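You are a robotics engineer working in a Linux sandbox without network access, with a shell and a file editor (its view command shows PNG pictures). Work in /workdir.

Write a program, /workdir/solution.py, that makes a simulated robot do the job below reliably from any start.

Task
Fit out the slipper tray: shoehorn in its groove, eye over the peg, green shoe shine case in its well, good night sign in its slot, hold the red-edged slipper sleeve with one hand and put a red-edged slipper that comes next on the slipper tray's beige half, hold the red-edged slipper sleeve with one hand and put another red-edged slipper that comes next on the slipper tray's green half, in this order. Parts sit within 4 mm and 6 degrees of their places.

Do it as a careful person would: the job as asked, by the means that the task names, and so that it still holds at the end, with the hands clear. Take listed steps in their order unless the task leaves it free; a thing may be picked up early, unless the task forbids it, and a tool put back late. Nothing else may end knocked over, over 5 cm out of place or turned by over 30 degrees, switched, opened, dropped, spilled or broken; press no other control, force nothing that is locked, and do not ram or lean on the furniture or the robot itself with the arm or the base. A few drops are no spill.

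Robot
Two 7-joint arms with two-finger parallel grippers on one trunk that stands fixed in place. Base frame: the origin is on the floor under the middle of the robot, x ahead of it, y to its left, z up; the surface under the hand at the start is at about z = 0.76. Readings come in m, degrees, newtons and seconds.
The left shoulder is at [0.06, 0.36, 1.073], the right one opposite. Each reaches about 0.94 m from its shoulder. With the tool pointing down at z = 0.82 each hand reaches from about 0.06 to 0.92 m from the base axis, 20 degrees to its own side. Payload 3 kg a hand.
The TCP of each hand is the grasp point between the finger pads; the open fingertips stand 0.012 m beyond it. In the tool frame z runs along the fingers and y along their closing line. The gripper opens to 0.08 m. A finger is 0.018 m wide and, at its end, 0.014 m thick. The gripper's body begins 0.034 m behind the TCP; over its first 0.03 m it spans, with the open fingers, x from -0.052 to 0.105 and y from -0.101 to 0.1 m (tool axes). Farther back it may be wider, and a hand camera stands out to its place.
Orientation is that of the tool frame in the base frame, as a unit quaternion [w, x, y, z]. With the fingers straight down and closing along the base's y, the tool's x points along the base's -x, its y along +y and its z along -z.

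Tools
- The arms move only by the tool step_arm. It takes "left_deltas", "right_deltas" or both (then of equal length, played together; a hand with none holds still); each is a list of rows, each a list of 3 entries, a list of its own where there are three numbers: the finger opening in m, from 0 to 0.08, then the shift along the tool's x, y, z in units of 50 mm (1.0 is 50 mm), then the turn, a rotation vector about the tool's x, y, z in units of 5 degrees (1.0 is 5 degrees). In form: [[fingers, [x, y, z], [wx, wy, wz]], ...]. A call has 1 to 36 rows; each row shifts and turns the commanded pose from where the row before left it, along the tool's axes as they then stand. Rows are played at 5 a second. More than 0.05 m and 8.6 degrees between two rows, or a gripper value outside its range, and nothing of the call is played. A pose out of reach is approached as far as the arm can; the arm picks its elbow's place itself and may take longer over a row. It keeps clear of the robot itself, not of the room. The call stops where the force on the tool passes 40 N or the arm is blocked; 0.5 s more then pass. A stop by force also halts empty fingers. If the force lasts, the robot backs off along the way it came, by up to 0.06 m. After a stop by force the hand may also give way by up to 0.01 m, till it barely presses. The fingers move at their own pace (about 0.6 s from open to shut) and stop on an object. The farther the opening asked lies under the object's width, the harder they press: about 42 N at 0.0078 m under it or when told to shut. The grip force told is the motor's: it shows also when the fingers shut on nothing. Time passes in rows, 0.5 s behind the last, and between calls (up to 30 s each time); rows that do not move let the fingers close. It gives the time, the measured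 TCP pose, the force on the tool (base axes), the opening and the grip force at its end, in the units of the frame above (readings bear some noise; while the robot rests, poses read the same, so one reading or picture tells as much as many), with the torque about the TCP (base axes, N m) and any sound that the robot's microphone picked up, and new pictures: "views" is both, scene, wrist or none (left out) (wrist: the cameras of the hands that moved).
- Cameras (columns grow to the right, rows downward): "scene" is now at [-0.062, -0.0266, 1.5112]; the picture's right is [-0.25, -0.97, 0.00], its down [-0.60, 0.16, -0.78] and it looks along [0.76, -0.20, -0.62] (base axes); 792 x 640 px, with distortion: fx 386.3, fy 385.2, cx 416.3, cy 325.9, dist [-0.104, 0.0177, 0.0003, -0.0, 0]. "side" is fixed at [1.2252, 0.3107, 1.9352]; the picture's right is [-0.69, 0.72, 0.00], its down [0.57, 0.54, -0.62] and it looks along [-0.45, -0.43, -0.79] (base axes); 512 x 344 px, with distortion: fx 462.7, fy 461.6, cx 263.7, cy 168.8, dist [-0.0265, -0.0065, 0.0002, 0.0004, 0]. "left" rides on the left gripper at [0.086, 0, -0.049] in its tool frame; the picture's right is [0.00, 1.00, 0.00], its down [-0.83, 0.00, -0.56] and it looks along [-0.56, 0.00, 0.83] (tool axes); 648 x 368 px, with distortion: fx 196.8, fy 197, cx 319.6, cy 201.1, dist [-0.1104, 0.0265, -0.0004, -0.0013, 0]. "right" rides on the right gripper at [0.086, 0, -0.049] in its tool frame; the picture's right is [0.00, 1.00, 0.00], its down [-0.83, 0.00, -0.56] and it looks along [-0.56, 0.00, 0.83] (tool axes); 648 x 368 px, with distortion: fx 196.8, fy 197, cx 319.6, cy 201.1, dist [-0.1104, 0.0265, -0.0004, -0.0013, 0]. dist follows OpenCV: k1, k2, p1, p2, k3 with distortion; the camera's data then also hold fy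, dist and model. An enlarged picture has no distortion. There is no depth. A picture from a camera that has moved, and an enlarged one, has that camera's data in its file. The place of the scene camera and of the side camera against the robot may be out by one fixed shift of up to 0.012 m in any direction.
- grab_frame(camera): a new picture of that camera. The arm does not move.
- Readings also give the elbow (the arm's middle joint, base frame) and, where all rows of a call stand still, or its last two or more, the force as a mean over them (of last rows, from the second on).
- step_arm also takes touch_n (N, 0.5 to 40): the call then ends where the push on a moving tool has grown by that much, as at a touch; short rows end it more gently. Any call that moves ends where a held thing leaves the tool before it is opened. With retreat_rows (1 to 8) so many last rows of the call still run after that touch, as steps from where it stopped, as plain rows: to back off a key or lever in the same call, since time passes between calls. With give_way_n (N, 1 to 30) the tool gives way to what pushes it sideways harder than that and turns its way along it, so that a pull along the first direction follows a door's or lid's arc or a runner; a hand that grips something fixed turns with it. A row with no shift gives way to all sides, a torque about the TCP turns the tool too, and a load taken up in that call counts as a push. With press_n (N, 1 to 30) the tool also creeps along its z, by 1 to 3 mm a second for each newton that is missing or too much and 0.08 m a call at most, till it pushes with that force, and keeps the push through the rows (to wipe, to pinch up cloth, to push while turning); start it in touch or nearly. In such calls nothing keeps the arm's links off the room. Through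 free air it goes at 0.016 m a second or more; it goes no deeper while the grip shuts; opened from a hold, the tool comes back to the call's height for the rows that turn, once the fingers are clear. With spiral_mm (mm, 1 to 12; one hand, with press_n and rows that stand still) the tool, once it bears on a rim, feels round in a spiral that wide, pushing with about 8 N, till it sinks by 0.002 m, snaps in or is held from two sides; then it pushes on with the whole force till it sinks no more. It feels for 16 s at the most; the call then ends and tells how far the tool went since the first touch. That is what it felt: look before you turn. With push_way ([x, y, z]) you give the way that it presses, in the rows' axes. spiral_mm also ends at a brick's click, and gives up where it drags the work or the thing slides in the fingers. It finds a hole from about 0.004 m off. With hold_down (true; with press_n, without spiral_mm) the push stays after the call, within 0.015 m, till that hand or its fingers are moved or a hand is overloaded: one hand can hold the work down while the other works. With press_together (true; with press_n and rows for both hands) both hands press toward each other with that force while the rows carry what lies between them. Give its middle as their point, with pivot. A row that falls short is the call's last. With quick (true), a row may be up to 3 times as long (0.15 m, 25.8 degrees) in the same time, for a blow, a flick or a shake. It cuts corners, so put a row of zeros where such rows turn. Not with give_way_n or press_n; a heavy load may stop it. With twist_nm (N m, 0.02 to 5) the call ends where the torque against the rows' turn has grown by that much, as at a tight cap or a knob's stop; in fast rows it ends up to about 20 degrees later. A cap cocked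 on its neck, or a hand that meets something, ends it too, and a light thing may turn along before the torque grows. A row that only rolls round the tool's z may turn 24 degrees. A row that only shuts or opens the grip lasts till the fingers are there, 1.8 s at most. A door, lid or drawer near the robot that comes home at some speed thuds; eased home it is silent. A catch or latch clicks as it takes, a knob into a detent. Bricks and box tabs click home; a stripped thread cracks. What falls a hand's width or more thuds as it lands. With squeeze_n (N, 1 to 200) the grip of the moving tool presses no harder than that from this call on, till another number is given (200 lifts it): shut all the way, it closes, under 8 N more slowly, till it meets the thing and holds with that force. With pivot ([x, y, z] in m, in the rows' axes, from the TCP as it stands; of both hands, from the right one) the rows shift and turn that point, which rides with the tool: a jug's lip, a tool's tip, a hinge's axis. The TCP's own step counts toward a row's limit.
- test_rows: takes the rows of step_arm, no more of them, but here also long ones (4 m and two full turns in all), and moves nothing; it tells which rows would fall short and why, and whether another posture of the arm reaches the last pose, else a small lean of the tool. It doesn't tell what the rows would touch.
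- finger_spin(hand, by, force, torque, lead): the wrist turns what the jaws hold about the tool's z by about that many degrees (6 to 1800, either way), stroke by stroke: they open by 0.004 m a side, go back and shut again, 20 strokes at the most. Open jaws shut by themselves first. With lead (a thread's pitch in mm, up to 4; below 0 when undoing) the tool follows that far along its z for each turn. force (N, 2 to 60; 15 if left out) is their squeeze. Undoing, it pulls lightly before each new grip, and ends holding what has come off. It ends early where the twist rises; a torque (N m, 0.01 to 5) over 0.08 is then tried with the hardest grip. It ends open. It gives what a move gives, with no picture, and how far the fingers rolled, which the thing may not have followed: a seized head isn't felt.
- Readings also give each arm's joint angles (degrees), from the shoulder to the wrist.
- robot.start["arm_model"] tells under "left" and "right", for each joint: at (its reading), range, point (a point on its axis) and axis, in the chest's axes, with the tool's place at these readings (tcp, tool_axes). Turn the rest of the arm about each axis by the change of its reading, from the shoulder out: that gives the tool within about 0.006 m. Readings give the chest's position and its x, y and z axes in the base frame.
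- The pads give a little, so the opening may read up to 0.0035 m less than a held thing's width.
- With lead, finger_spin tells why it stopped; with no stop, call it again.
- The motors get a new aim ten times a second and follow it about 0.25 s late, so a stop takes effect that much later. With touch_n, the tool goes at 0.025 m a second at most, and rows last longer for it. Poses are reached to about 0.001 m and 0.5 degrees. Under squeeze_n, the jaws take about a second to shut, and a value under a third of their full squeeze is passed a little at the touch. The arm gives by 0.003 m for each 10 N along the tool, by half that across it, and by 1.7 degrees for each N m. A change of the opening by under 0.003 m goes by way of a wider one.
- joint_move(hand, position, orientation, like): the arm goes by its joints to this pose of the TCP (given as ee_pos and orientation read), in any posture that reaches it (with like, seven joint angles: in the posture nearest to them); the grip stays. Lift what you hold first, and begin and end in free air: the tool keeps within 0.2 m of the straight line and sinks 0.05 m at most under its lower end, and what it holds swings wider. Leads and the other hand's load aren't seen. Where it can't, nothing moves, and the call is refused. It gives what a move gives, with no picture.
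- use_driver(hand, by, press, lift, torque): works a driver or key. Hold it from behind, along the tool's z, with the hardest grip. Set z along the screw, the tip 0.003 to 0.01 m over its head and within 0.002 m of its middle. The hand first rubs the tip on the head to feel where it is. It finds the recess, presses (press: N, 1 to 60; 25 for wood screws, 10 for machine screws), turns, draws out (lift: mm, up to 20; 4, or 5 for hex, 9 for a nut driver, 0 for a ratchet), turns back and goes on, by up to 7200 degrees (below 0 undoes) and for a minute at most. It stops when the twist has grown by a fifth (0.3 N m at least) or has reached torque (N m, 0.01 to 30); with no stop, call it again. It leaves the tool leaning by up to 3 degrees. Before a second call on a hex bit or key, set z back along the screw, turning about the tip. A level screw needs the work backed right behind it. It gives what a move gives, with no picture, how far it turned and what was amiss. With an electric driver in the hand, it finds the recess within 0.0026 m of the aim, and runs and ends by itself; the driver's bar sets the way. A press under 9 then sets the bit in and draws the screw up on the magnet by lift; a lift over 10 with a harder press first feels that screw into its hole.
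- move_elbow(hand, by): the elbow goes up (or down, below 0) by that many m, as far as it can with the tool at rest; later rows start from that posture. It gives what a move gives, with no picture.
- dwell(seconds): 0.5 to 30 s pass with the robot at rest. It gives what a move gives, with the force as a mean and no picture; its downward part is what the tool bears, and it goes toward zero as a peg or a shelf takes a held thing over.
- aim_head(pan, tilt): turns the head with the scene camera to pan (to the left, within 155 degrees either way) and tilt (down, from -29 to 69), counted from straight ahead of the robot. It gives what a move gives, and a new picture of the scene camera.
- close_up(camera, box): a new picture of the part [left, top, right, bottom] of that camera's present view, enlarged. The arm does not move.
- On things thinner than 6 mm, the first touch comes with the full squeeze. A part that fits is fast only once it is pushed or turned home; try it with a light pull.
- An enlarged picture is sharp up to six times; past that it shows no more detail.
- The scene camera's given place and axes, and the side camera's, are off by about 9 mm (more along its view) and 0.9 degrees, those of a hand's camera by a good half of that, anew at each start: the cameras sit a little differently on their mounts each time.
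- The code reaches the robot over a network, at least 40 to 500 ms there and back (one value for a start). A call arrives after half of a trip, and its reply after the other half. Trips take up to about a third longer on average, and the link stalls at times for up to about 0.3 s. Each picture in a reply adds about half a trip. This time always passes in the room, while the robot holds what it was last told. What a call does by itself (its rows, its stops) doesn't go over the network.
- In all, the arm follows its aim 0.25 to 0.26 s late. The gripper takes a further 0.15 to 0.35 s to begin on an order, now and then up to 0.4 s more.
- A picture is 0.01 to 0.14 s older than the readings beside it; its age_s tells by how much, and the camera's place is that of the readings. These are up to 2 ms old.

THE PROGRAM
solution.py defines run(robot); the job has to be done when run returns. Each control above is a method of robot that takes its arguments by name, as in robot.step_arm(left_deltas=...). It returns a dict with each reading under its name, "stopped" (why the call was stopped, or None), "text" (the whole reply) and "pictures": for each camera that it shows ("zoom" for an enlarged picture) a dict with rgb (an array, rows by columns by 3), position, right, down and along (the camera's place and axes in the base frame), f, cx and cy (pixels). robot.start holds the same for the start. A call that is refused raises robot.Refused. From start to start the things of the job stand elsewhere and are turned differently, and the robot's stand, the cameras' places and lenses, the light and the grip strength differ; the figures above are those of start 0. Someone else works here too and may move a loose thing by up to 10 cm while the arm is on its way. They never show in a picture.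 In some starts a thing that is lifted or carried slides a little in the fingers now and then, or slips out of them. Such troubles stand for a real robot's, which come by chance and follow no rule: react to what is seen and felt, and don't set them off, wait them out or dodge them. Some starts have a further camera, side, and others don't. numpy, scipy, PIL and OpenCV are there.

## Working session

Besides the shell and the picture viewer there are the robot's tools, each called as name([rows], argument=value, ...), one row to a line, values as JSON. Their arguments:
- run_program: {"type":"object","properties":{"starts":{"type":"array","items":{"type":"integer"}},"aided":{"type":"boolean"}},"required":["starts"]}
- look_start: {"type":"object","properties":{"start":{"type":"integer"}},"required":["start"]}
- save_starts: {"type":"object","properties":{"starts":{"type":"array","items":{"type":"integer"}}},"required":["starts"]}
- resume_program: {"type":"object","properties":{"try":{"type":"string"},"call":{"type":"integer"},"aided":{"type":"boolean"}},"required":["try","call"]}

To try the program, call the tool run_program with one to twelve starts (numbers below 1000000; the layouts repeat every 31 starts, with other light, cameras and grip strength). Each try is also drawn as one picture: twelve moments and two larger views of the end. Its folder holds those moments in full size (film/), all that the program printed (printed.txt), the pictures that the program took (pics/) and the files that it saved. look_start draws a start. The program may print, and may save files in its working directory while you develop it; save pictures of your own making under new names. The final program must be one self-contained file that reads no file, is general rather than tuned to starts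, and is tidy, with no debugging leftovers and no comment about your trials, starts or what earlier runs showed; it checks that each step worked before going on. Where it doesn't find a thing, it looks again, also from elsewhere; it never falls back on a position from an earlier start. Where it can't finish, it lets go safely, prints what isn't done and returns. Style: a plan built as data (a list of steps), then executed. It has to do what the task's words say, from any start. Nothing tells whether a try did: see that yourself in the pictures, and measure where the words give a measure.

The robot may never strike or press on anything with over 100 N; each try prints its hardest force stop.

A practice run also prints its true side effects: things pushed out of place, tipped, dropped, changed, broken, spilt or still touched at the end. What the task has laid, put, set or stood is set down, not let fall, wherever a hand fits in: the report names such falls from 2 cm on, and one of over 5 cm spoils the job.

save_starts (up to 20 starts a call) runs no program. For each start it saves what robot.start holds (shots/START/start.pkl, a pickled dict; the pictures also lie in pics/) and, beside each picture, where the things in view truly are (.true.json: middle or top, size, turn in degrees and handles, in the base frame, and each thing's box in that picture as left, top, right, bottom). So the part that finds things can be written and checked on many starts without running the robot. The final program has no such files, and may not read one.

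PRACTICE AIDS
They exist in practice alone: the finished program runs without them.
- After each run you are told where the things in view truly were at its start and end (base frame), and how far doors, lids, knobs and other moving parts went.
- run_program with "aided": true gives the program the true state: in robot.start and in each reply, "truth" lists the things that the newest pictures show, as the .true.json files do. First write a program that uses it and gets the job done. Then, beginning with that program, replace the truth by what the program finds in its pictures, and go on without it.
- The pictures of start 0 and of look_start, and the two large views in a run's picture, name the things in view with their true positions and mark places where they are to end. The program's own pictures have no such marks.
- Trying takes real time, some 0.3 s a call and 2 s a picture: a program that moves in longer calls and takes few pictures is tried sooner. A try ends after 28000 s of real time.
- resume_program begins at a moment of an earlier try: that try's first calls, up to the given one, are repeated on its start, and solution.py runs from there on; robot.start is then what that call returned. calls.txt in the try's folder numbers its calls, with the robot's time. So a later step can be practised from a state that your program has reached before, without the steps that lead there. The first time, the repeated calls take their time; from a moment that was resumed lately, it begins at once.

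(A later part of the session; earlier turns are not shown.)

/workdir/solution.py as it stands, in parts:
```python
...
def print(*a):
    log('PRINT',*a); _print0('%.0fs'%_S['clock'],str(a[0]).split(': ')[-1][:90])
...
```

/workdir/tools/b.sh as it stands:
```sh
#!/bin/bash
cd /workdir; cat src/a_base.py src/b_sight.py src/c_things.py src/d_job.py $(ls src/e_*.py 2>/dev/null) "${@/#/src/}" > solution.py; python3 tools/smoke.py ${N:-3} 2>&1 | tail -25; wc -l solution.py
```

```bash
cd /workdir && sed -n 1,300p src/d_job.py
```

```text
# ---------------------------------------------------------------- looking and moving about

DESK = (0.36, 1.06, -0.66, 0.55)
SURVEYS = [((0.68, -0.2), 0, 22), ((0.62, -0.42), 0, 25), ((0.62, 0.05), 25, 15), ((0.6, -0.15), 90, 25),
           ((0.6, 0.15), -90, 42), ((0.85, -0.25), 0, 0)]
LEFT_REST, RIGHT_REST = tool((0.5, 0.47, 1.08)), tool((0.52, -0.36, 1.02), 90)


class Desk:
    """What the robot knows of the desk, and how it looks and moves there."""

    def __init__(self, robot):
        readings = dict(robot.start)
        self.robot = robot
        self.left, self.right = Arm(robot, "left", readings), Arm(robot, "right", readings)
        self.mount, self.offset, self.cast = np.eye(4), np.zeros(3), np.zeros(3)
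        self.table = 0.76
        self.places, self.in_tray = {}, set()
        self.held, self.in_hand, self.target = None, None, None
        self.ruled_out = []

    def view(self, picture, hand):
        view = View(picture, hand, self.mount, self.offset, self.cast)
        if not self.held:
            view.hide_fingers(self.right.width)
        return view

    def look(self, points=None):
        """The right hand's picture, and an enlarged one round points."""
        views = [self.view(self.robot.grab_frame(camera="right")["pictures"]["right"], self.right.pose)]
        if points is not None:
            size = np.array(views[0].clear.shape[::-1])
            pixels = np.clip(views[0].pixels(points), 0, size)
            half = size * np.clip((np.ptp(pixels, axis=0) / size).max() / 2 + 0.025, 1 / 12, 0.4)
            middle = np.clip((pixels.min(0) + pixels.max(0)) / 2, half, size - half)
            frame_box = np.r_[middle - half, middle + half].astype(int).tolist()
            views.append(self.view(self.robot.close_up(camera="right", box=frame_box)["pictures"]["zoom"], self.right.pose))
        return views

    def sits_right(self, part, pose):
        """Whether a part at pose is in its seat."""
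        distance, angle = apart(self.places[TRAY] @ part.seat @ part.middle, pose @ part.middle)
        return distance < 0.0033 and angle < 5

    def grounded(self, thing, pose):
        """The thing's pose when it lies level on what is under its middle."""
        def level(height):
            return frame((*pose[:2, 3], self.table + height), heading(pose))

        if thing in PARTS and self.sits_right(thing, level(thing.seat[2, 3])):
            return level(thing.seat[2, 3])
        middle = at_height(pose @ thing.middle, self.table + 0.001)[None, :3, 3]
        tops = [solid[1, 2] for base in thing.bases if base in self.places for solid in base.boxes
                if gap(solid[None], self.places[base], middle) < 0]
        return level(max(tops, default=thing.stands_on))

    def spot(self, view, thing):
        """The thing's pose if the picture shows it, else None."""
        alike = SLIPPERS + [SLEEVE] if thing in SLIPPERS else (TRAY, HORN) if thing in (CASE, SIGN) else ()
        others = [corners for other in alike if other in self.places for corners in other.corners(self.places[other])]
        best, best_match = None, thing.least_match
        for score, pose in search(view, thing.patches, self.table, DESK, thing.cell, thing.turns, others)[:6]:
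            if score > 0.2:
                pose, share = fit([view], thing.edges, self.grounded(thing, pose), (0.008, 0.004, 0.002),
                                  tolerance=max(thing.tolerance, 0.0003))
                if score + share > best_match:
                    best, best_match = pose, score + share
        return best

    def remember(self, thing, pose):
        """What lies in the tray moves with it, and the holder stands under the sign till that is taken."""
        if thing is TRAY:
            pose = frame((*pose[:2, 3], self.table), heading(pose))
            for content in self.in_tray & set(self.places):
                self.places[content] = pose @ inv(self.places[TRAY]) @ self.places[content]
        if thing is SIGN and SIGN not in self.in_tray:
            self.places[HOLDER] = frame((*pose[:2, 3], self.table), heading(pose))
        self.places[thing] = pose

    def note(self, view, *things):
        """Remember the things that the picture shows. Gives the others."""
        missing = []
        for thing in things:
            pose = self.spot(view, thing)
            if pose is None:
                missing.append(thing)
            else:
                self.in_tray.discard(thing)
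                self.remember(thing, pose)
        return missing

    def survey(self, *things):
        """Look over the desk from one place after another till all the things have been seen."""
        for (x, y), yaw, tilt in SURVEYS:
            goal = self.in_reach(looking((x, y, self.table), 0.38, yaw, tilt))
            if self.left.holds and not self.right.can(*self.way(self.right.aim, goal)):
                continue
            self.travel(goal)
            view = self.look()[0]
            things = self.note(view, *things)
            if not things:
                return view
        raise Setback(f"the {things[0].name} is nowhere to be seen")

    def in_reach(self, pose, spare=0.02):
        """The pose, drawn toward the right shoulder till the arm gets there with reach to spare."""
        for _ in range(200):
            if self.right.spare_reach(pose) >= spare:
                break
            pose = shifted(pose, *(0.003 * (SHOULDERS["right"] - pose[:3, 3])[:2]))
        return pose

    def obstacles(self, *but, over=-1.0):
        """Points all over the known things, as far as they are more than over above the desk."""
        points = [thing.points(pose) for thing, pose in self.places.items() if thing not in but]
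        return np.vstack([np.zeros((1, 3))] + [some[some[:, 2] > self.table + over] for some in points])

    def way(self, start, goal):
        """Up, across and down, as low as keeps the right hand well over everything, and its load even if that slides."""
        boxes, points = hand_boxes(self.right.opening), self.obstacles(self.held, over=0.024)

        def clear(pose):
            if lowest(boxes, pose) < self.table + 0.048 or gap(boxes, pose, points) < 0.012:
                return False
            if not self.held:
                return True
            load = shifted(pose @ self.in_hand, z=-0.012)
            return lowest(self.held.boxes, load) > self.table + 0.028 and gap(self.held.boxes, load, points) > 0.012

        for height in self.table + np.arange(0.06, 0.2, 0.005):
            ends = [at_height(pose, max(height, pose[2, 3])) for pose in (start, goal)]
            spare = min(0.015, *map(self.right.spare_reach, ends))
            if all(clear(self.in_reach(pose, spare)) for pose in between(*ends, pace=0.02)):
                break
        up = [ends[0]] if height > start[2, 3] else []
        down = [goal] if height > goal[2, 3] else []
        return up + [self.in_reach(pose, spare) for pose in between(*ends, pace=0.9 * ROW_SHIFT)] + down

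    def travel(self, goal, **options):
        self.right.move(*self.way(self.right.aim, goal), **options)


# ---------------------------------------------------------------- the tray and its parts

# As (aside from the tray's middle, distance, yaw, tilt).
CALIBRATION_VIEWS = [(0, 0.24, 0, 0), (0, 0.25, 90, 10), (0, 0.22, 135, 42), (0.08, 0.2, 180, 26), (-0.08, 0.2, 180, 26)]
CLOSE_LOOKS = box((-0.22, -0.066, 0.066), (-0.075, 0.08, 0.2), (MAT,))
UNCALIBRATED = (0.02, 0.02, 0.01, 0.02, 0.02, 0.1)
CLOSING_IN = (0.005, 0.003, 0.0015, 0.001)
PART_SQUEEZE, REACH_SLACK = 35, 0.005
FAR_REACHES = [HORN.seat @ HORN.grips[0][0], SIGN.seat @ SIGN.grips[0][0], BEIGE_SLIPPER.seat @ tool((0, 0, TIP), roll=-1.5)]


def set_aside(pose, distance):
    """The tool pose, shifted level and away from its camera."""
    return shifted(pose, *(-distance * pose[:2, 0] / norm(pose[:2, 0])))


def best_of(pairs, enough):
    """The first of the (result, score) pairs whose score is enough, else the best."""
    best = None, -1.0
    for result, score in pairs:
        if score > enough:
            return result, score
        best = max(best, (result, score), key=lambda pair: pair[1])
    return best


class Fitter(Desk):
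    """Seats the shoehorn, the case and the sign."""

    def calibrate(self):
        """Find the tray, and learn from its emblems and its mat how the hand camera really sits and how it tints."""
        self.left.move(LEFT_REST)
        views = [self.survey(TRAY)]
        tray = self.places[TRAY]
        for aside, *stand in CALIBRATION_VIEWS:
            self.travel(self.in_reach(looking(carry(tray, (-0.015, aside, 0)), *stand)), rest=1)
            views += self.look()
        sightings = {}
        for view in views:
            guesses = (pose for z in (0, 0.008, -0.008) for pose in scan(view, RINGS, shifted(tray, z=z), (0.04, 0.04)))
            pose, _ = best_of((fit([view], RINGS, guess, (0.009, 0.005, 0.002), UNCALIBRATED) for guess in guesses), 0.85)
            sightings[view] = view.edges(RINGS, pose, 0.0015)
        slack = np.array([0.01, 0.01, 0.01, 0.02, 0.02, 0.02, 0.05, 0.05, 0.02, 0.001, 0.001, 0.2])

        def misses(change):
            for view in views:
                view.mount = twist((change * slack)[:6])
            pose = tray @ twist((change * slack)[6:])
            return np.concatenate([view.misses(seen, pose) for view, seen in sightings.items()])

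        change = least_squares(lambda c: np.r_[misses(c), c], np.zeros(12), loss="soft_l1").x
        for reach in (0.003, 0.0015):
            sightings = {view: view.edges(RINGS, tray @ twist((change * slack)[6:]), reach) for view in views}
            change = least_squares(lambda c: np.r_[tamed(misses(c), 2), c], change).x
        if np.percentile(abs(misses(change)), 90) > 2.5:
            raise Setback("the pictures of the tray do not agree")
        offset = np.median([(view.given - view.hand @ CAMERA_IN_TOOL)[:3, 3] for view in views], axis=0)
        tray = tray @ twist((change * slack)[6:])
        self.mount, self.offset, self.cast = views[0].mount, offset, colour_cast(views[0], TRAY.patches, tray)
        self.table = tray[2, 3] - offset[2]
        self.remember(TRAY, shifted(tray, *-offset))
        self.note(self.view(views[0].picture, views[0].hand), *PARTS, SLEEVE)

    def find_things(self):
        missing = [thing for thing in PARTS + [SLEEVE] if thing not in self.places]
        if missing:
            self.survey(*missing)

    def check_tray(self, views):
        """Measure the tray anew; if it is not near where it was, find it again. True if it had stayed."""
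        for view, (thing, pose) in product(views, self.places.items()):
            for corners in thing.corners(pose) if thing is not TRAY else ():
                view.hide(corners)

        def fits(known):
            yield fit(views, TRAY.edges, known, CLOSING_IN[2:], ON_TABLE)
            for guess in [known] + scan(views[0], TRAY.edges, known, (0.03, 0.03), (-3, 0, 3))[:3]:
                yield fit(views, TRAY.edges, guess, (0.004, 0.002, 0.001), ON_TABLE)

        pose, share = best_of(fits(self.places[TRAY]), 0.75)
        if share < 0.62:
            self.survey(TRAY)
        else:
            self.remember(TRAY, pose)
        return share >= 0.62

    def shortfall(self):
        """How far the tray has to come toward the robot for the hand to reach its far side."""
        for distance in np.arange(0, 0.2, 0.001):
            tray = shifted(self.places[TRAY], x=-distance)
            if all(self.right.spare_reach(tray @ pose) > 0.009 for pose in FAR_REACHES):
                break
        return distance

    def shove(self):
        """Reckon where the drawn tray has pushed what lay in its path. Gives those parts."""
        pushed = set()
        for part in set(PARTS) & set(self.places) - self.in_tray:
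            foot = HOLDER if part is SIGN else part
            while gap(TRAY.boxes, self.places[TRAY], foot.points(shifted(self.places[foot], z=0.001))) < 0:
                self.remember(part, shifted(self.places[part], x=-0.002))
                pushed.add(part)
        return pushed

    def draw_tray(self):
        """Draw the tray nearer with the fingertips on its mat, no farther than is needed."""
        arm, pushed = self.right, set()
        for force in (8, 10, 12, 12, 12, 12):
            if self.shortfall() < REACH_SLACK:
                break
            spot = self.places[TRAY] @ tool((-0.028, 0.033, MAT + TIP + 0.002), 180, 12)
            arm.opening = 0.0
            self.travel(shifted(spot, z=0.045))
            if not self.check_tray(self.look()):
                continue
            before, distance = self.places[TRAY], self.shortfall()
            arm.move(shifted(spot, z=0.005))
            arm.feel(0.008)
            arm.press(force, rest=3)
            arm.press(force, shifted(arm.pose, x=-distance - 0.001))
            arm.play(arm.rows(arm.track([shifted(arm.aim, z=0.08)])))
            self.remember(TRAY, shifted(before, x=-distance))
            self.check_tray(self.look())
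            pushed |= self.shove()
        else:
            raise Setback("the tray does not come within reach")
        for part in pushed:
            self.locate(part)

    def grip_options(self, part, place, least_room=-0.002):
        """Grips on the part at place that leave room for the hand, the best first: those that take it to its seat,
        then those that take it to a stage. An option is the part's pose, the grip, the width and where the part goes."""
        points, options = self.obstacles(part, over=lowest(part.boxes, place) - self.table + 0.001), []
        poses = [place] + [place @ HALF_TURN] * part.two_way
        for grips, target, extra in [(part.grips, part.seat, 0)] + [(part.spare_grips, stage, 100) for stage in part.stages]:
            for pose, (rank, (grip, width)) in product(poses, enumerate(grips)):
                start, end = pose @ grip, self.places[TRAY] @ target @ grip
                boxes = hand_boxes(min(width + 0.014, WIDE_OPEN))
                room = min([gap(boxes, shifted(start, z=z), points) for z in (0, 0.015, 0.03)]
                           + [gap(boxes[4:], end, points)])
                turning = abs(tool_angles(start)[0] - tool_angles(end)[0])
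                spare = min(map(self.right.spare_reach, (start, end, set_aside(shifted(end, z=0.03), part.aside))))
                if spare > 0.002 and room > least_room:
                    cost = extra + 0.3 * rank + turning / 90 + 300 * max(0, 0.008 - room) + 200 * (room < 0.002)
                    options.append((cost + 100 * max(0, 0.02 - spare), (pose, grip, width, target)))
        return [option for _, option in sorted(options, key=lambda option: option[0])]

    def choose_grip(self, part):
        """The best option that the joints allow, or None."""
        arm = self.right
        for pose, grip, width, target in self.grip_options(part, self.places[part])[:12]:
            start, end = pose @ grip, self.places[TRAY] @ target @ grip
            if arm.can(*self.way(arm.pose, start), shifted(start, z=0.05), shifted(end, z=0.04), end):
                return pose, grip, width, target
        return None
```

```bash
cd /workdir && sed -n 301,560p src/d_job.py
```

```text
    def draw_clear(self, part):
        """Slide a low part that the fingers cannot get round to a place where they can, with their tips on its top."""
        arm, pose = self.right, self.places[part]
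        if part.height > 0.04:
            return
        hurdles = self.obstacles(part, over=lowest(part.boxes, pose) - self.table + 0.002)
        for shift in sorted(box(*[np.linspace(-0.09, 0.09, 13)] * 2, (0,)), key=norm)[1:]:
            goal = self.grounded(part, shifted(pose, *shift))
            room = [gap(part.boxes, shifted(pose, *share * shift), hurdles) for share in (0.5, 0.75, 1)]
            if min(room) > 0.002 and room[-1] > 0.012 and self.grip_options(part, goal, 0.008):
                break
        else:
            return
        top = carry(pose, (*part.middle[:2, 3], part.height + TIP))
        spot = max((tool(top, yaw, 12) for yaw in (0, 90, 180)),
                   key=lambda spot: min(gap(hand_boxes(0)[4:], spot, hurdles), arm.spare_reach(spot)))
        arm.opening = 0.0
        self.travel(shifted(spot, z=0.02))
        if arm.feel(0.028, force=2):
            arm.press(3, rest=2)
            arm.press(3, shifted(arm.pose, *shift), pace=0.005)
            self.settle(part, goal)
        arm.move(at_height(arm.aim, top[2] + 0.04))

    def examine(self, views, part, expected):
        """The pose of a part that lies not far from the expected one in pictures from close by, else None.
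        If these do not settle it, a look from a second place tells how it lies."""
        def guesses(view):
            yield expected
            for guess in scan(view, part.near_edges, expected, (0.04, 0.04), range(-24, 25, 6))[:3]:
                yield self.grounded(part, guess)

        def level_fit(pictures):
            tops = (frame((guess @ part.top)[:3, 3], heading(guess), lean)
                    for guess in guesses(pictures[0]) for lean in part.leans)
            return best_of((fit(pictures, part.near_edges, top @ inv(part.top), CLOSING_IN, part.slack, part.tolerance, 55)
                            for top in tops), 0.72)

        first, share = level_fit(views)
        if share > 0.72:
            return first
        self.travel(self.in_reach(set_aside(self.right.aim, -0.035) @ frame((0, 0.03, -0.01))), rest=1)
        further = self.look(carry(first, part.near_edges[:, :3]))
        pose, share = best_of((fit(views + further, part.near_edges, guess, (0.008, *CLOSING_IN), ASKEW, part.tolerance, 110)
                               for guess in (level_fit(further)[0], first, *guesses(views[0]))), 0.72)
        return pose if share > 0.6 else None

    def settle(self, part, pose):
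        """Take it that the part lies at pose, in the tray if that is under it."""
        self.in_tray.discard(part)
        if self.grounded(part, pose)[2, 3] > self.table + part.stands_on:
            self.in_tray.add(part)
        self.places[part] = pose

    def glimpses(self, view, part, spot):
        """The likeliest poses of the part round the spot in the picture, each with its share in an enlarged one."""
        area = np.repeat(spot[:2, 3], 2) + (-0.17, 0.17, -0.17, 0.17)
        known = [corners for thing in set(self.places) - {TRAY, HOLDER} for corners in thing.corners(self.places[thing])]
        patch, slack = part.patches[-1], ASKEW if part in PARTS else part.slack
        guesses = [pose for _, pose in search(view, [patch], self.table + 0.004, area, part.cell, part.turns, known)[:14]]
        guesses += [pose @ frame((*2 * patch[2].mean(0), 0), 180) for pose in guesses]
        if part is CASE:  # Only its emblem gives it away on the green mat.
            guesses += [pose @ frame(yaw=turn) for pose in scan(view, CASE_EMBLEM, spot, (0.09, 0.1), cell=0.0015)
                        for turn in range(0, 180, 15)]
        fits = [fit([view], part.near_edges, self.grounded(part, guess), (0.008, 0.004, 0.002), slack, 0.0003, 55)
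                for guess in guesses]
        likely = [(share, pose) for pose, share in fits if share > 0.64
                  and all(lie is not part or apart(pose, there)[0] > 0.02 for lie, there in self.ruled_out)]
        for _, pose in distinct(likely, 0.006, 6)[:3]:
            enlarged = self.look(carry(pose, part.near_edges[:, :3]))[1:]
            yield fit(enlarged, part.near_edges, pose, CLOSING_IN, slack, part.tolerance, 55)

    def rummage(self, lies):
        """Look closely over the tray and the desk before it. True if a part lies there in one of these ways."""
        self.right.opening = 0.0
        spots = [self.places[TRAY] @ frame(spot) for spot in CLOSE_LOOKS]
        for spot in sorted(spots, key=lambda spot: apart(spot, self.right.pose)[0]):
            self.travel(self.in_reach(looking(spot[:3, 3], 0.17, 90, 25)), rest=1)
            view = self.look()[0]
            found, margin = best_of((((part, pose), share - part.least_share)
                                     for part in reversed(lies) for pose, share in self.glimpses(view, part, spot)), 0.1)
            if margin > 0:
                part, pose = found
                self.settle(part, at_height(pose, max(pose[2, 3], self.grounded(part, pose)[2, 3])))
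                return True
        return False

    def take_stock(self):
        """Find the parts that have gone astray."""
        for part, lies in LIES.items():
            if not set(lies) & set(self.places) and not self.rummage(lies):
                self.survey(part)

    def locate(self, part):
        """Bring the open hand over the part and measure how it lies. Gives the grip and its width."""
        for attempt in range(5):
            choice = self.choose_grip(part)
            if not choice:
                if attempt % 2:
                    self.draw_clear(part)
                else:
                    self.travel(self.in_reach(looking(self.places[part][:3, 3], 0.33, 0, 22)))
                    self.note(self.look()[0], *set(PARTS) & set(self.places) - self.in_tray)
                continue
            pose, grip, width, self.target = choice
            self.right.opening = min(width + 0.014, WIDE_OPEN)
            self.travel(shifted(pose @ grip, z=0.05))
            views = self.look(carry(pose, part.near_edges[:, :3]))
            seen = self.examine(views, part, pose)
            if seen is None and self.note(views[0], part):
                self.ruled_out.append((part, self.places.pop(part)))
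                raise Setback(f"the {part.name} is not where it was")
            if seen is not None:
                self.remember(part, seen)
                if apart(seen @ grip, pose @ grip)[0] < 0.006 and apart(seen, pose)[1] < 5:
                    return grip, width
        del self.places[part]
        raise Setback(f"there is no way to grip the {part.name}")

    def pick(self, part):
        """Grip the part and lift it."""
        arm = self.right
        grip, width = self.locate(part)
        seen = self.places[part]
        goal = seen @ grip
        above = min(0.04, seen[2, 3] + part.height + 0.003 - lowest(hand_boxes(arm.opening), goal))
        arm.move(shifted(goal, z=above))
        if arm.feel(above, force=5, pace=0.004) and arm.pose[2, 3] > goal[2, 3] + np.clip(part.height / 4, 0.002, 0.006):
            arm.move(shifted(goal, z=0.05))
            self.draw_clear(part)
            raise Setback(f"the fingers met something on their way down to the {part.name}")
        arm.grip(0.0, rows=2, squeeze_n=PART_SQUEEZE)
        if abs(arm.width - width + 0.001) > 0.004:
            raise Setback(f"the fingers did not close on the {part.name}")
        loose = inv(arm.pose) @ seen
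        self.held, self.in_hand = part, shifted(loose, y=-loose[1, 3])
        del self.places[part]
        self.in_tray.discard(part)
        self.ruled_out.clear()
        arm.nudge(z=0.016, pace=0.008)

    def take(self, part):
        """Get the part into a grip that takes it to its seat, by way of a stage if need be."""
        if not self.held:
            self.pick(part)
        if self.target is not part.seat:
            self.lay_down()
            self.pick(part)
        if self.target is not part.seat:
            raise Setback(f"the {part.name} cannot be taken the right way round")

    def gauge(self, *also):
        """Measure how the held part sits in the fingers. Gives the pictures, which show the further points too."""
        arm, part = self.right, self.held
        if not arm.holds:
            raise Setback(f"the {part.name} slipped out of the fingers")
        edges = moved(part.held_edges, self.in_hand)
        views = self.look(np.vstack([carry(arm.pose, edges[:, :3]), *also]))
        pose, share = best_of((fit(views, edges, shifted(arm.pose, z=-slid), CLOSING_IN, BETWEEN_PADS)
                               for slid in np.arange(0, 0.026, 0.005)), 0.75)
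        if share < 0.5:
            self.target = part.stages[0]
            raise Setback(f"the {part.name} cannot be made out in the fingers")
        self.in_hand = inv(arm.pose) @ pose @ self.in_hand
        for view, corners in product(views, part.corners(arm.pose @ self.in_hand)):
            view.hide(corners)
            view.hide_fingers(arm.width)
        return views

    def over_seat(self, height):
        """The tool pose that has the held part over its seat, its underside at that height in the tray."""
        return self.places[TRAY] @ at_height(self.held.seat, height) @ inv(self.in_hand)

    def hover(self):
        """The tool pose that has both the held part and its seat in view, as low as there is room."""
        boxes, points = hand_boxes(self.right.width), self.obstacles(self.held, over=0.024)
        for height in PEG + np.arange(0.009, 0.06, 0.005):
            pose = set_aside(self.over_seat(height), self.held.aside)
            if min(gap(boxes, pose, points), gap(self.held.boxes, pose @ self.in_hand, points)) > 0.008:
                break
        return pose

    def let_go(self):
        arm, part = self.right, self.held
        self.places[part] = arm.pose @ self.in_hand
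        self.in_tray.add(part)
        arm.grip(min(arm.width + 0.009, WIDE_OPEN), rows=2)
        self.held = None
        arm.nudge(z=0.04, pace=0.015)

    def shift_over(self, goal, **options):
        """A short move that goes sideways at the higher of its two heights."""
        height = max(goal[2, 3], self.right.aim[2, 3])
        self.right.move(at_height(self.right.aim, height), at_height(goal, height), goal, **options)

    def insert(self):
        """Bring the held part to its seat, line it up by sight and lower it in by touch."""
        arm, part = self.right, self.held
        for _ in range(8):
            hover = self.hover()
            if apart(arm.pose, hover)[0] > 0.06:
                self.travel(hover, rest=1)
            else:
                self.shift_over(hover, pace=0.012, rest=1)
            opening = carry(self.places[TRAY] @ at_height(part.seat, part.rim), box(*part.solids[0][:2], (0,)))
            if not self.check_tray(self.gauge(opening)):
                continue
            goal = self.over_seat(part.entry + 0.002)
            self.shift_over(goal, pace=0.01)
            arm.trim(goal)
            fingers_low = goal[2, 3] - lowest(hand_boxes(arm.width), goal) + self.table + part.rim + 0.0005
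            home = max(self.over_seat(part.seat[2, 3] - 0.001)[2, 3], fingers_low)
            arm.feel(goal[2, 3] - home, pace=0.0015)
            if arm.pose[2, 3] < home + 0.0035:
                return self.let_go()
        raise Setback(f"the {part.name} does not go into its seat")

    def lay_down(self):
        arm = self.right
        self.travel(shifted(self.places[TRAY] @ self.target @ inv(self.in_hand), z=0.018))
        arm.feel(0.019)
        self.let_go()

    def check_seat(self, part):
        """Look from where the hand is whether the part lies in its seat."""
        self.places[part] = seat = self.places[TRAY] @ part.seat
        views = self.look(carry(seat, part.near_edges[:, :3]))
        pose, share = best_of((fit(views, part.near_edges, seat @ frame(tilt=lean), CLOSING_IN, FREE)
                               for lean in part.leans), 0.72)
        self.check_tray(views)
        self.places[part] = pose
        if share < 0.6:
            del self.places[part]
        if share < 0.6 or not self.sits_right(part, pose):
            raise Setback(f"the {part.name} does not lie right in its seat")

    def set_upright(self, part):
        """Tip a part that has come down on another side from one side to the next, till it stands as it should."""
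        for lie in LIES[part][:-1]:
            if lie in self.places or lie is self.held:
                self.take(lie)
                if lie.held_edges is not None:
                    self.gauge()
                self.lay_down()
                self.settle(lie.becomes, self.grounded(lie.becomes, self.places.pop(lie) @ lie.righted))

    def fit_part(self, part):
        if not self.held:
            self.take_stock()
            self.draw_tray()
        if part in self.places and self.sits_right(part, self.places[part]):
            return
        self.set_upright(part)
        if self.held and self.shortfall() >= REACH_SLACK:
            self.target = part.stages[0]
            self.lay_down()
            self.draw_tray()
        self.take(part)
        self.insert()
        self.check_seat(part)
```

```bash
cd /workdir && cat src/e_slippers.py
```

```text
# ---------------------------------------------------------------- the slippers

# In the sleeve's frame: where its film is pinched, and where that pinch is then held,
# raised to make the mouth gape and drawn back to make room in front of it.
FILM_PINCH = tool((0.284, 0, 0.045), 180)
FILM_HELD = tool((0.354, 0, 0.11), 180)
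FILM_SQUEEZE = 16
MOUTH_ROOM = np.array([[(0.002, -0.06, 0), (0.12, 0.06, 0.1)]])
HEEL_INSIDE, HEEL_OUTSIDE, TOE_OUTSIDE, MOUTH = 0.12, 0.035, 0.03, 0.085

# The fingertips' way onto a heel, as (ahead, height): through the open air, or low under the lip of the film and then up.
ONTO_BARE_HEEL = [(-0.065, 0.038), (0.014, 0.038)]
ONTO_COVERED_HEEL = [(-0.075, 0.021), (-0.03, 0.021), (-0.018, 0.034), (0.014, 0.034)]

# The heel tapers, so it creeps forward in the fingers: once as they shut, and once more on the way to the tray.
HEEL_GRIP, HEEL_SQUEEZE, HEEL_CREEP = tool((0.004, 0, TIP)), 20, frame((0.002, 0, 0))
BESIDE_HEEL = box((0.004, 0.01, 0.016), (-0.052, 0.052), (0,))
SAGGING = (0.01, 0.01, 0.0005, 0.005, 0.05, 0.2)
LYING = (0.01, 0.01, 0.01, 0.03, 0.1, 0.2)

# A slipper swings in the grip on its heel, so it is led with its toe trailing. A station of that way is
# (ahead, aside, turn, slope): the toe's place and the slipper's turn, counted from its seat, and how steep it stands.
STEEP, SHALLOW, TOE_LAG = 40, 18, 0.0025


def stations_between(start, goal, pace):
    leg = np.subtract(goal, start)
    count = int(max(norm(leg[:2]) / pace, abs(leg[2:]).max() / 8)) + 1
    return list(np.linspace(start, goal, count + 1)[1:])


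class Job(Fitter):
    """Also lays out the slippers."""

    def __init__(self, robot):
        super().__init__(robot)
        self.sleeve_home, self.sleeve_stand, self.heel = None, None, None

    def find_sleeve(self):
        """Look down on the sleeve. Once it has been handled, only its closed end is as it was."""
        for _ in range(2):
            self.travel(self.in_reach(self.places[SLEEVE] @ tool((0.03, 0, 0.2), 180, 42)), rest=1)
            view = self.look()[0]
            if not self.note(view, SLEEVE):
                return view
            if self.sleeve_home is not None:
                self.places[SLEEVE] = scan(view, SLEEVE_END, self.sleeve_home, (0.12, 0.08), range(-20, 21, 4), cell=0.003)[0]
                return view
            self.survey(SLEEVE)
        raise Setback("the slipper sleeve cannot be made out")

    def pinch_film(self):
        """Press the left fingertips on the film and gather a fold. The squeeze only builds up on film if it is asked for."""
        arm = self.left
        arm.feel(0.035, pace=0.004)
        arm.press(6, rest=4)
        arm.opening = 0.0
        arm.press(6, rest=6, squeeze_n=FILM_SQUEEZE)
        if arm.squeeze < FILM_SQUEEZE / 2:
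            arm.grip(0.03, rows=3)

    def hold_sleeve(self):
        """Pinch the sleeve's closed end with the left hand and raise it."""
        arm = self.left
        arm.opening, self.right.opening = 0.03, 0.0
        if arm.pose[2, 3] < LEFT_REST[2, 3] - 0.01:
            arm.move(at_height(arm.aim, self.table + 0.2), LEFT_REST)
        before = self.find_sleeve()
        sleeve = self.places[SLEEVE]
        arm.move(shifted(sleeve @ FILM_PINCH, z=0.1), sleeve @ FILM_PINCH, rest=2)
        (was, _), (now, share) = (fit([view], SLEEVE.edges, sleeve, (0.008, 0.004, 0.002), tolerance=SLEEVE.tolerance)
                                  for view in (before, self.look()[0]))
        if apart(now, was)[0] > 0.01 or (share < 0.4 and self.sleeve_home is None):
            raise Setback("the slipper sleeve does not lie where it was seen")
        self.pinch_film()
        self.check_hold()
        if self.sleeve_home is None:
            self.sleeve_home = sleeve
            for back in np.arange(0, 0.1, 0.005):
                self.sleeve_stand = sleeve @ frame((back, 0, 0))
                if gap(MOUTH_ROOM, self.sleeve_stand, self.obstacles(SLEEVE)) > 0:
                    break
            self.heel = self.sleeve_stand @ frame((HEEL_INSIDE, 0, 0))
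        goal = self.sleeve_stand @ FILM_HELD
        arm.move(at_height(shifted(arm.aim, *0.3 * (goal - arm.aim)[:3, 3]), goal[2, 3]), goal, pace=0.015)
        self.places[SLEEVE] = goal @ inv(at_height(FILM_PINCH, FILM_HELD[2, 3]))
        self.check_hold()

    def check_hold(self):
        if not self.left.holds:
            raise Setback("the sleeve is not in the left hand")

    def in_sleeve(self, pose):
        """How far along the sleeve a pose lies, if it is in line with it; else far ahead of it."""
        along, across, _ = (inv(self.sleeve_stand) @ pose)[:3, 3]
        return along if abs(across) < 0.08 else -1.0

    def heel_guesses(self, slipper):
        yield self.heel
        try:
            self.survey(slipper)
            yield self.places.pop(slipper)
        except Setback:
            pass
        for along in (0.08, -0.04, -0.16):
            yield self.sleeve_stand @ frame((along, 0, 0))

    def find_heel(self, slipper):
        """Look down on the heel of the next slipper, first where it is expected. Gives the pictures."""
        self.right.opening = 0.0
        for guess in self.heel_guesses(slipper):
            guess = frame((*guess[:2, 3], self.table + SOLE / 2), heading(guess))
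            self.travel(self.in_reach(guess @ tool((-0.05, 0, 0.11), 180, 30)), rest=1)
            views = self.look(carry(guess, box((-0.05, 0.09), (-0.06, 0.06), (0,))))
            pose, share = best_of((fit(views, HEEL, pose, (0.004, 0.002), SAGGING, slipper.tolerance)
                                   for pose in scan(views[0], HEEL, guess, (0.08, 0.06), range(-24, 25, 6))[:3]), 0.7)
            if share > 0.7:
                self.heel = frame(pose[:3, 3], heading(pose))
                return views
        raise Setback("no slipper's heel is to be seen")

    def is_bare(self, view):
        """Whether the heel lies clear of the film, with room for the fingers beside it."""
        beside = np.median(redness(view, carry(at_height(self.heel, self.table), BESIDE_HEEL)).reshape(-1, 2), axis=0)
        return self.in_sleeve(self.heel) < (0.06 if beside.min() > 0.28 else 0.0)

    def drag_heel(self):
        """Reach into the sleeve's mouth, press on the heel with shut fingers and draw it out."""
        arm, depth = self.right, self.in_sleeve(self.heel)
        heel = frame((*self.heel[:2, 3], self.table), heading(self.sleeve_stand))
        drag = -max(depth - HEEL_OUTSIDE, 0.02) * heel[:3, 0]
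        first, *rest = (heel @ tool((ahead, 0, height), 180, 30)
                        for ahead, height in (ONTO_COVERED_HEEL if depth > MOUTH else ONTO_BARE_HEEL))
        arm.move(at_height(first, self.table + 0.04), first)
        arm.move(*rest, pace=0.008)
        arm.feel(0.025, force=2)
        arm.press(7, rest=4)
        on_heel = arm.pose[2, 3]
        arm.press(7, shifted(arm.aim, *drag), pace=0.006)
        if arm.pose[2, 3] > on_heel - 0.006:
            self.heel = shifted(heel, *drag)
        arm.nudge(*heel[:3, :3] @ (-0.01, 0, 0.02), pace=0.01)
        self.check_hold()

    def pinch_heel(self, slipper, views):
        """Take the heel by its sides, low enough to hold it and high enough to miss what lies under it.
        The fingers barely span it, so they come down behind it and slide on."""
        arm, behind = self.right, shifted(HEEL_GRIP, x=-0.01, z=-0.001)
        arm.opening = WIDE_OPEN
        self.travel(self.in_reach(self.heel @ shifted(behind, z=0.05), spare=0.004), rest=1)
        views = views + self.look(carry(self.heel, HEEL[:, :3]))
        pose, share = fit(views, HEEL, self.heel, (0.005, 0.003, 0.0015), LYING, tolerance=0.0004)
        if share < 0.6:
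            raise Setback("the heel does not stay where it is seen")
        self.heel = frame((*pose[:2, 3], max(pose[2, 3], self.table)), heading(pose))
        above = self.heel @ shifted(behind, z=0.011)
        arm.move(above, pace=0.02)
        arm.trim(above)
        touched = arm.feel(0.011, pace=0.0015)
        if arm.pose[2, 3] > above[2, 3] - 0.0075:
            raise Setback("the fingers met something on their way down to the heel")
        height = max(arm.aim[2, 3] + 0.0006 * touched, self.table + TIP + 0.0005)
        arm.move(at_height(arm.aim, height), at_height(self.heel @ HEEL_GRIP, height), pace=0.004)
        arm.grip(0.0, rows=4, squeeze_n=HEEL_SQUEEZE)
        if not 0.062 < arm.width < 0.0785:
            raise Setback("the fingers did not close on the heel")
        self.held, self.in_hand = slipper, inv(at_height(HEEL_GRIP, arm.pose[2, 3] - self.heel[2, 3])) @ HEEL_CREEP

    def station(self):
        """The station at which the held slipper is."""
        heel = inv(self.places[TRAY] @ self.held.seat) @ self.right.pose @ self.in_hand
        slope = np.degrees(np.arcsin(min(heel[2, 3] / SLIPPER_LENGTH, 1)))
        toe = carry(frame(heel[:3, 3], heading(heel), slope), (SLIPPER_LENGTH, 0, 0))
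        return np.array([toe[0] - SLIPPER_LENGTH, toe[1], heading(heel), slope])

    def slipper_at(self, station):
        ahead, aside, turn, slope = station
        toe = self.places[TRAY] @ self.held.seat @ frame((SLIPPER_LENGTH + ahead, aside, 0), turn, slope)
        return toe @ frame((-SLIPPER_LENGTH, 0, 0))

    def lead(self, *stations, pace=0.02):
        """Lead the held slipper through the stations, with the hand tilted half as much as the slipper."""
        way = [station for leg in zip((self.station(), *stations), stations) for station in stations_between(*leg, 3 * pace)]
        self.right.move(*(self.in_reach(self.slipper_at(station) @ frame(tilt=-station[3] / 2) @ inv(self.in_hand), 0.006)
                          for station in way), pace=pace)

    def draw_out(self):
        """Raise the heel, going backward till the toe has left the sleeve."""
        start = self.station()
        inside = max(self.in_sleeve(self.slipper_at(start)) + SLIPPER_LENGTH - TOE_OUTSIDE - 0.025, 0)

        def backed(distance, slope):
            return np.r_[start[:2] - distance * frame(yaw=start[2])[:2, 0], start[2], slope]

        for distance, slope, pace in ((0.01, start[3] + 3.5, 0.008), (0.01 + 0.45 * inside, 13, 0.015)):
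            self.lead(backed(distance, slope), pace=pace)
            if inside:
                self.check_hold()
        self.lead(backed(0.01 + inside, 26), backed(0.025 + inside, STEEP), pace=0.015)

    def route(self):
        """The shortest way for the toe round what stands on the desk: aside, back, and across to its half."""
        start, points = self.station(), self.obstacles(SLEEVE, *SLIPPERS, over=0.012)
        past = -np.sign(start[1]) * TOE_LAG
        ways = [np.array([start, (start[0], aside, 0, STEEP), (ahead, aside, 0, STEEP), (ahead, past, 0, STEEP)])
                for aside, ahead in product(start[1] + np.arange(0, 0.15, 0.015), -np.arange(0.015, 0.2, 0.015))]
        ways.sort(key=lambda way: abs(np.diff(way[:, :2], axis=0)).sum() - way[-1, 0])

        def room(way):
            stations = [station for leg in zip(way, way[1:]) for station in stations_between(*leg, 0.015)]
            return min(gap(self.held.boxes, self.slipper_at(station), points) for station in stations)

        return best_of(((way[1:], room(way)) for way in ways), 0.009)[0]

    def over_half(self, height):
        """The tool pose that has the held heel over its place, leaning no more than the reach asks for."""
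        for roll in range(0, -10, -1):
            pose = self.places[TRAY] @ self.held.seat @ frame((0, 0, height), roll=roll) @ inv(self.in_hand)
            if self.right.spare_reach(pose) > 0.008:
                break
        return pose

    def bring_to_half(self):
        """Lead the slipper onto its half of the mat, lower it and slide it forward."""
        *way, last = self.route()
        self.lead(*way, last)
        self.in_hand = self.in_hand @ HEEL_CREEP
        self.lead((last[0] - 0.01, 0, 0, SHALLOW), (-0.005, 0, 0, 3), pace=0.015)

    def put_down(self, depth):
        """Lower what the right hand holds till it rests, and let go."""
        arm = self.right
        arm.feel(depth, force=2, pace=0.0015 if depth < 0.02 else 0.004)
        if self.held in SLIPPERS:
            self.heel, self.held = arm.pose @ self.in_hand, None
            arm.grip(WIDE_OPEN, rows=3)
            arm.nudge(*self.heel[:3, :3] @ (-0.008, 0, 0.002), pace=0.004)
        else:
            self.held = None
            arm.grip(min(arm.width + 0.014, WIDE_OPEN), rows=3)
        arm.nudge(z=0.05, pace=0.02)

    def lies_right(self, slipper):
        seat = self.places[TRAY] @ slipper.seat
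        self.travel(self.in_reach(looking(carry(seat, (0.1, 0, 0)), 0.24, 90, 20)), rest=1)
        views = self.look(carry(seat, INSOLE[:, :3]))
        laid = frame((*self.heel[:2, 3], seat[2, 3]), heading(self.heel))
        self.heel, share = best_of((fit(views, INSOLE, laid @ frame(yaw=turn), (0.008, 0.004, 0.002), FREE, slipper.tolerance)
                                    for turn in (0, 6, -6)), 0.75)
        for view, corners in product(views, slipper.corners(self.heel)):
            view.hide(corners)
        self.check_tray(views)
        off = inv(self.places[TRAY] @ slipper.seat) @ self.heel
        return share > 0.6 and norm(carry(off, (0.13, 0, 0))[:2] - (0.13, 0)) < 0.004 and abs(heading(off)) < 4

    def lay_slipper(self, slipper):
        self.draw_tray()
        if not self.left.holds:
            self.hold_sleeve()
        for _ in range(4):
            views = self.find_heel(slipper)
            if self.is_bare(views[0]):
                break
            self.drag_heel()
        else:
            raise Setback("the heel does not come out of the sleeve")
        self.pinch_heel(slipper, views)
        if np.all(np.less(apart(self.heel, self.places[TRAY] @ slipper.seat), (0.04, 20))):
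            self.right.nudge(z=0.01, pace=0.005)
        else:
            self.draw_out()
            self.bring_to_half()
        self.right.move(self.over_half(0.005), pace=0.004)
        self.right.trim(self.over_half(0.005))
        self.put_down(0.006)
        if not self.lies_right(slipper):
            raise Setback(f"the {slipper.name} does not lie right")
        self.places[slipper] = self.heel
        self.in_tray.add(slipper)
        self.heel = self.sleeve_stand @ frame((0.07, 0, 0))

    def return_sleeve(self):
        """Lay the sleeve down where it was."""
        arm = self.left
        if arm.holds:
            arm.move(at_height(self.sleeve_home @ FILM_PINCH, arm.aim[2, 3]), self.sleeve_home @ FILM_PINCH, pace=0.015)
            arm.feel(0.026, pace=0.004)
        arm.grip(0.04, rows=3)
        arm.move(at_height(arm.aim, LEFT_REST[2, 3]), pace=0.03)

    def regroup(self):
        """After a setback: note what the right hand has lost, lay down a slipper that it still has, and get it clear."""
        arm = self.right
        if self.held in SLIPPERS:
            flat = self.station() * (1, 1, 1, 0)
            if arm.holds:
                self.lead(flat + (-0.01, 0, 0, 3), pace=0.015)
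                self.put_down(0.022)
            else:
                self.heel, self.held = self.slipper_at(flat), None
        if not arm.holds:
            self.held = None
        if not self.held:
            if arm.opening == 0 and arm.width > 0.0007:
                arm.grip(min(arm.width + 0.014, WIDE_OPEN), rows=3)
            arm.move(at_height(arm.aim, max(arm.aim[2, 3], self.table + 0.09)), pace=0.02)
        arm.unwind()

    def withdraw(self):
        """Let go of everything and bring both hands clear."""
        self.regroup()
        if self.held:
            self.put_down(lowest(self.held.boxes, self.right.pose @ self.in_hand) - self.table + 0.005)
        self.return_sleeve()
        self.travel(RIGHT_REST)


# ---------------------------------------------------------------- the plan

@dataclass
class Step:
    """An action that raises a Setback unless it has worked."""
    text: str
    action: callable
    arguments: tuple = ()
    tries: int = 9


PLAN = [
    Step("find the slipper tray", Job.calibrate, tries=3),
    Step("find the shoehorn, the case, the sign and the sleeve", Job.find_things, tries=2),
    Step("put the shoehorn in its groove, eye over the peg", Job.fit_part, (HORN,)),
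    Step("put the shoe shine case in its well", Job.fit_part, (CASE,)),
    Step("put the good night sign in its slot", Job.fit_part, (SIGN,)),
    Step("hold the sleeve and put a slipper on the beige half", Job.lay_slipper, (BEIGE_SLIPPER,)),
    Step("hold the sleeve and put a slipper on the green half", Job.lay_slipper, (GREEN_SLIPPER,)),
]


def carry_out(job, step):
    """Try the step till it has worked. False if it never does."""
    for attempt in range(step.tries):
        try:
            if attempt:
                job.regroup()
            step.action(job, *step.arguments)
            return True
        except (Setback, job.robot.Refused) as setback:
            print(f"{step.text}: {setback}")
    return False


def run(robot):
    job = Job(robot)
    for number, step in enumerate(PLAN):
        if not carry_out(job, step):
            print("Not done:", "; ".join(rest.text for rest in PLAN[number:]))
            break
    else:
        print("The slipper tray is fitted out.")
    carry_out(job, Step("bring the hands clear", Job.withdraw, tries=3))
```

```bash
cd /workdir && tools/b.sh >/dev/null; python3 - <<'E'
import ast,re,collections
s=open('solution.py').read()
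t=ast.parse(s)
names=collections.Counter(re.findall(r'[A-Za-z_]\w*',s))
defs=set()
for n in ast.walk(t):
    if isinstance(n,(ast.FunctionDef,ast.ClassDef)): defs.add(n.name)
    elif isinstance(n,ast.Name) and isinstance(n.ctx,ast.Store): defs.add(n.id)
    elif isinstance(n,ast.Attribute) and isinstance(n.ctx,ast.Store): defs.add(n.attr)
    elif isinstance(n,ast.arg): defs.add(n.arg)
    elif isinstance(n,ast.alias): defs.add(n.asname or n.name)
print([d for d in defs if names[d]<2])
# unused locals / args
for f in ast.walk(t):
    if isinstance(f,ast.FunctionDef):
        st={n.id for n in ast.walk(f) if isinstance(n,ast.Name) and isinstance(n.ctx,ast.Store)}|{a.arg for a in f.args.args}
        ld={n.id for n in ast.walk(f) if isinstance(n,ast.Name) and isinstance(n.ctx,ast.Load)}
        u=st-ld-{'_','self'}
        if u: print(f.name,u)
L=s.split('\n')
print(len(L), [(i+1,len(l)) for i,l in enumerate(L) if len(l)>120])
E
python3 -m pyflakes solution.py 2>&1 | head -3; python3 -m pycodestyle --version 2>&1 | head -1; cat tools/smoke.py | head -60
```

```text
[]
1647 [(125, 124), (278, 128), (288, 128), (292, 123), (428, 122), (454, 125), (489, 123), (498, 124), (610, 133), (615, 121), (631, 123), (639, 130), (648, 130), (677, 126), (686, 121), (762, 124), (844, 121), (871, 121), (876, 125), (908, 122), (999, 121), (1002, 125), (1059, 123), (1067, 125), (1081, 121), (1083, 122), (1104, 121), (1151, 121), (1296, 122), (1332, 126), (1338, 125), (1468, 125), (1469, 122), (1533, 126), (1577, 121)]
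python3.13: No module named pyflakes
python3.13: No module named pycodestyle
# kinematic fake robot: runs the code paths of solution.py with stubbed sight, with and without random setbacks
import os,pickle,sys,random,types,io,contextlib,traceback,numpy as np; os.chdir('/tmp')
from scipy.spatial.transform import Rotation
M=types.ModuleType('sol'); sys.modules['sol']=M; G=M.__dict__; exec(compile(open('/workdir/solution.py').read(),'solution.py','exec'),G)
ST=pickle.load(open('/workdir/shots/0/start.pkl','rb')); frame,twist=G['frame'],G['twist']
P={'p':0.0}; bad=lambda k=1:random.random()<k*P['p']
def up(name,var):
    f=sys._getframe(1)
    while f:
        if f.f_code.co_name==name: return f.f_locals.get(var,True)
        f=f.f_back
class R:
    fake=True
    class Refused(Exception): pass
    def __init__(s):
        s.start=ST; s.r={k:v for k,v in ST.items() if k not in('pictures','truth')}; s.pose={h:G['Arm'](None,h,ST).pose for h in('left','right')}; s.held=0
    def step_arm(s,**k):
        stop=None
        for h in('left','right'):
            for o,sh,t in k.get(h+'_deltas',[]):
                assert 0<=o<=0.08 and np.linalg.norm(sh)<=1.0001 and np.linalg.norm(t)<=1.72,(o,sh,t)
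                s.pose[h]=s.pose[h]@twist(np.r_[np.multiply(sh,0.05),np.radians(t)*5]); w=o
                if o==0 and h=='left': w=0 if bad() else 0.0015
                if h=='right':
                    if o>0: s.held=0
                    elif 'squeeze_n' in k: s.held=0.07 if up('pinch_heel','x') else (up('pick','width') or 0.07)-0.001
                    elif s.held and bad(0.03): s.held=0; stop='the held thing left the tool'
                    w=o or s.held
                s.r[h+'_grip_width']=w; s.r[h+'_grip_force']=30*(o==0)
            if h+'_deltas' in k: assert 1<=len(k[h+'_deltas'])<=36,len(k[h+'_deltas'])
            s.r[h+'_ee_pos']=s.pose[h][:3,3].tolist(); x,y,z,w=Rotation.from_matrix(s.pose[h][:3,:3]).as_quat(); s.r[h+'_orientation']=[w,x,y,z]
        return {**s.r,'stopped':stop or ('touch' if 'touch_n' in k and bad() else None),'text':''}
    def joint_move(s,**k): return dict(s.r)
    def test_rows(s,**k): return {'text':'every row is in reach'}
    def grab_frame(s,camera):
        C=s.pose['right']@G['CAMERA_IN_TOOL']; p={**ST['pictures']['right'],'position':C[:3,3],'right':C[:3,0],'down':C[:3,1],'along':C[:3,2]}
        return {'pictures':{'right':p,'zoom':p},'text':''}
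    def close_up(s,camera,box):
        assert 0<=box[0]<box[2]<=648 and 0<=box[1]<box[3]<=368,box; return s.grab_frame(camera)
W={G['TRAY']:frame((0.826,-0.325,0.76)),G['HORN']:frame((0.48,-0.2,0.76),15),G['CASE']:frame((0.63,-0.3,0.76),8),G['SIGN']:frame((0.632,-0.166,0.7648),-7),G['SLEEVE']:frame((0.59,-0.085,0.76),90)}
def cal(self):
    self.left.move(G['LEFT_REST']); self.survey(G['TRAY'],G['HORN'],G['CASE'],G['SIGN'],G['SLEEVE'])
G['Desk'].spot=lambda self,v,t,*a,**k:None if bad() else self.places.get(t,W.get(t,frame((0.7,-0.3,0.76))))
G['fit']=lambda v,e,p,*a,**k:(p,0.0 if bad() else 1.0)
sc=G['scan']; G['scan']=lambda v,e,p,*a,**k:(sc(v,e,p,*a,**k),[p])[1]
G['redness']=lambda v,p:np.ones(len(p))
G['PLAN'][0].action=cal
G['_FAKE']=True
if 'dump' in G: G['dump']=lambda:0; G['_spot0']=None
for seed in range(int(sys.argv[1]) if len(sys.argv)>1 else 3):
    random.seed(seed); P['p']=0.15*bool(seed); o=io.StringIO()
    with contextlib.redirect_stdout(o): G['run'](R())
    t=o.getvalue()
    if 'Traceback' in t: print(t[t.index('Traceback'):][-900:]); break
    print(seed,len(t.splitlines()),[l[:70] for l in t.splitlines() if 'Not done' in l or 'fitted' in l or not seed])
```

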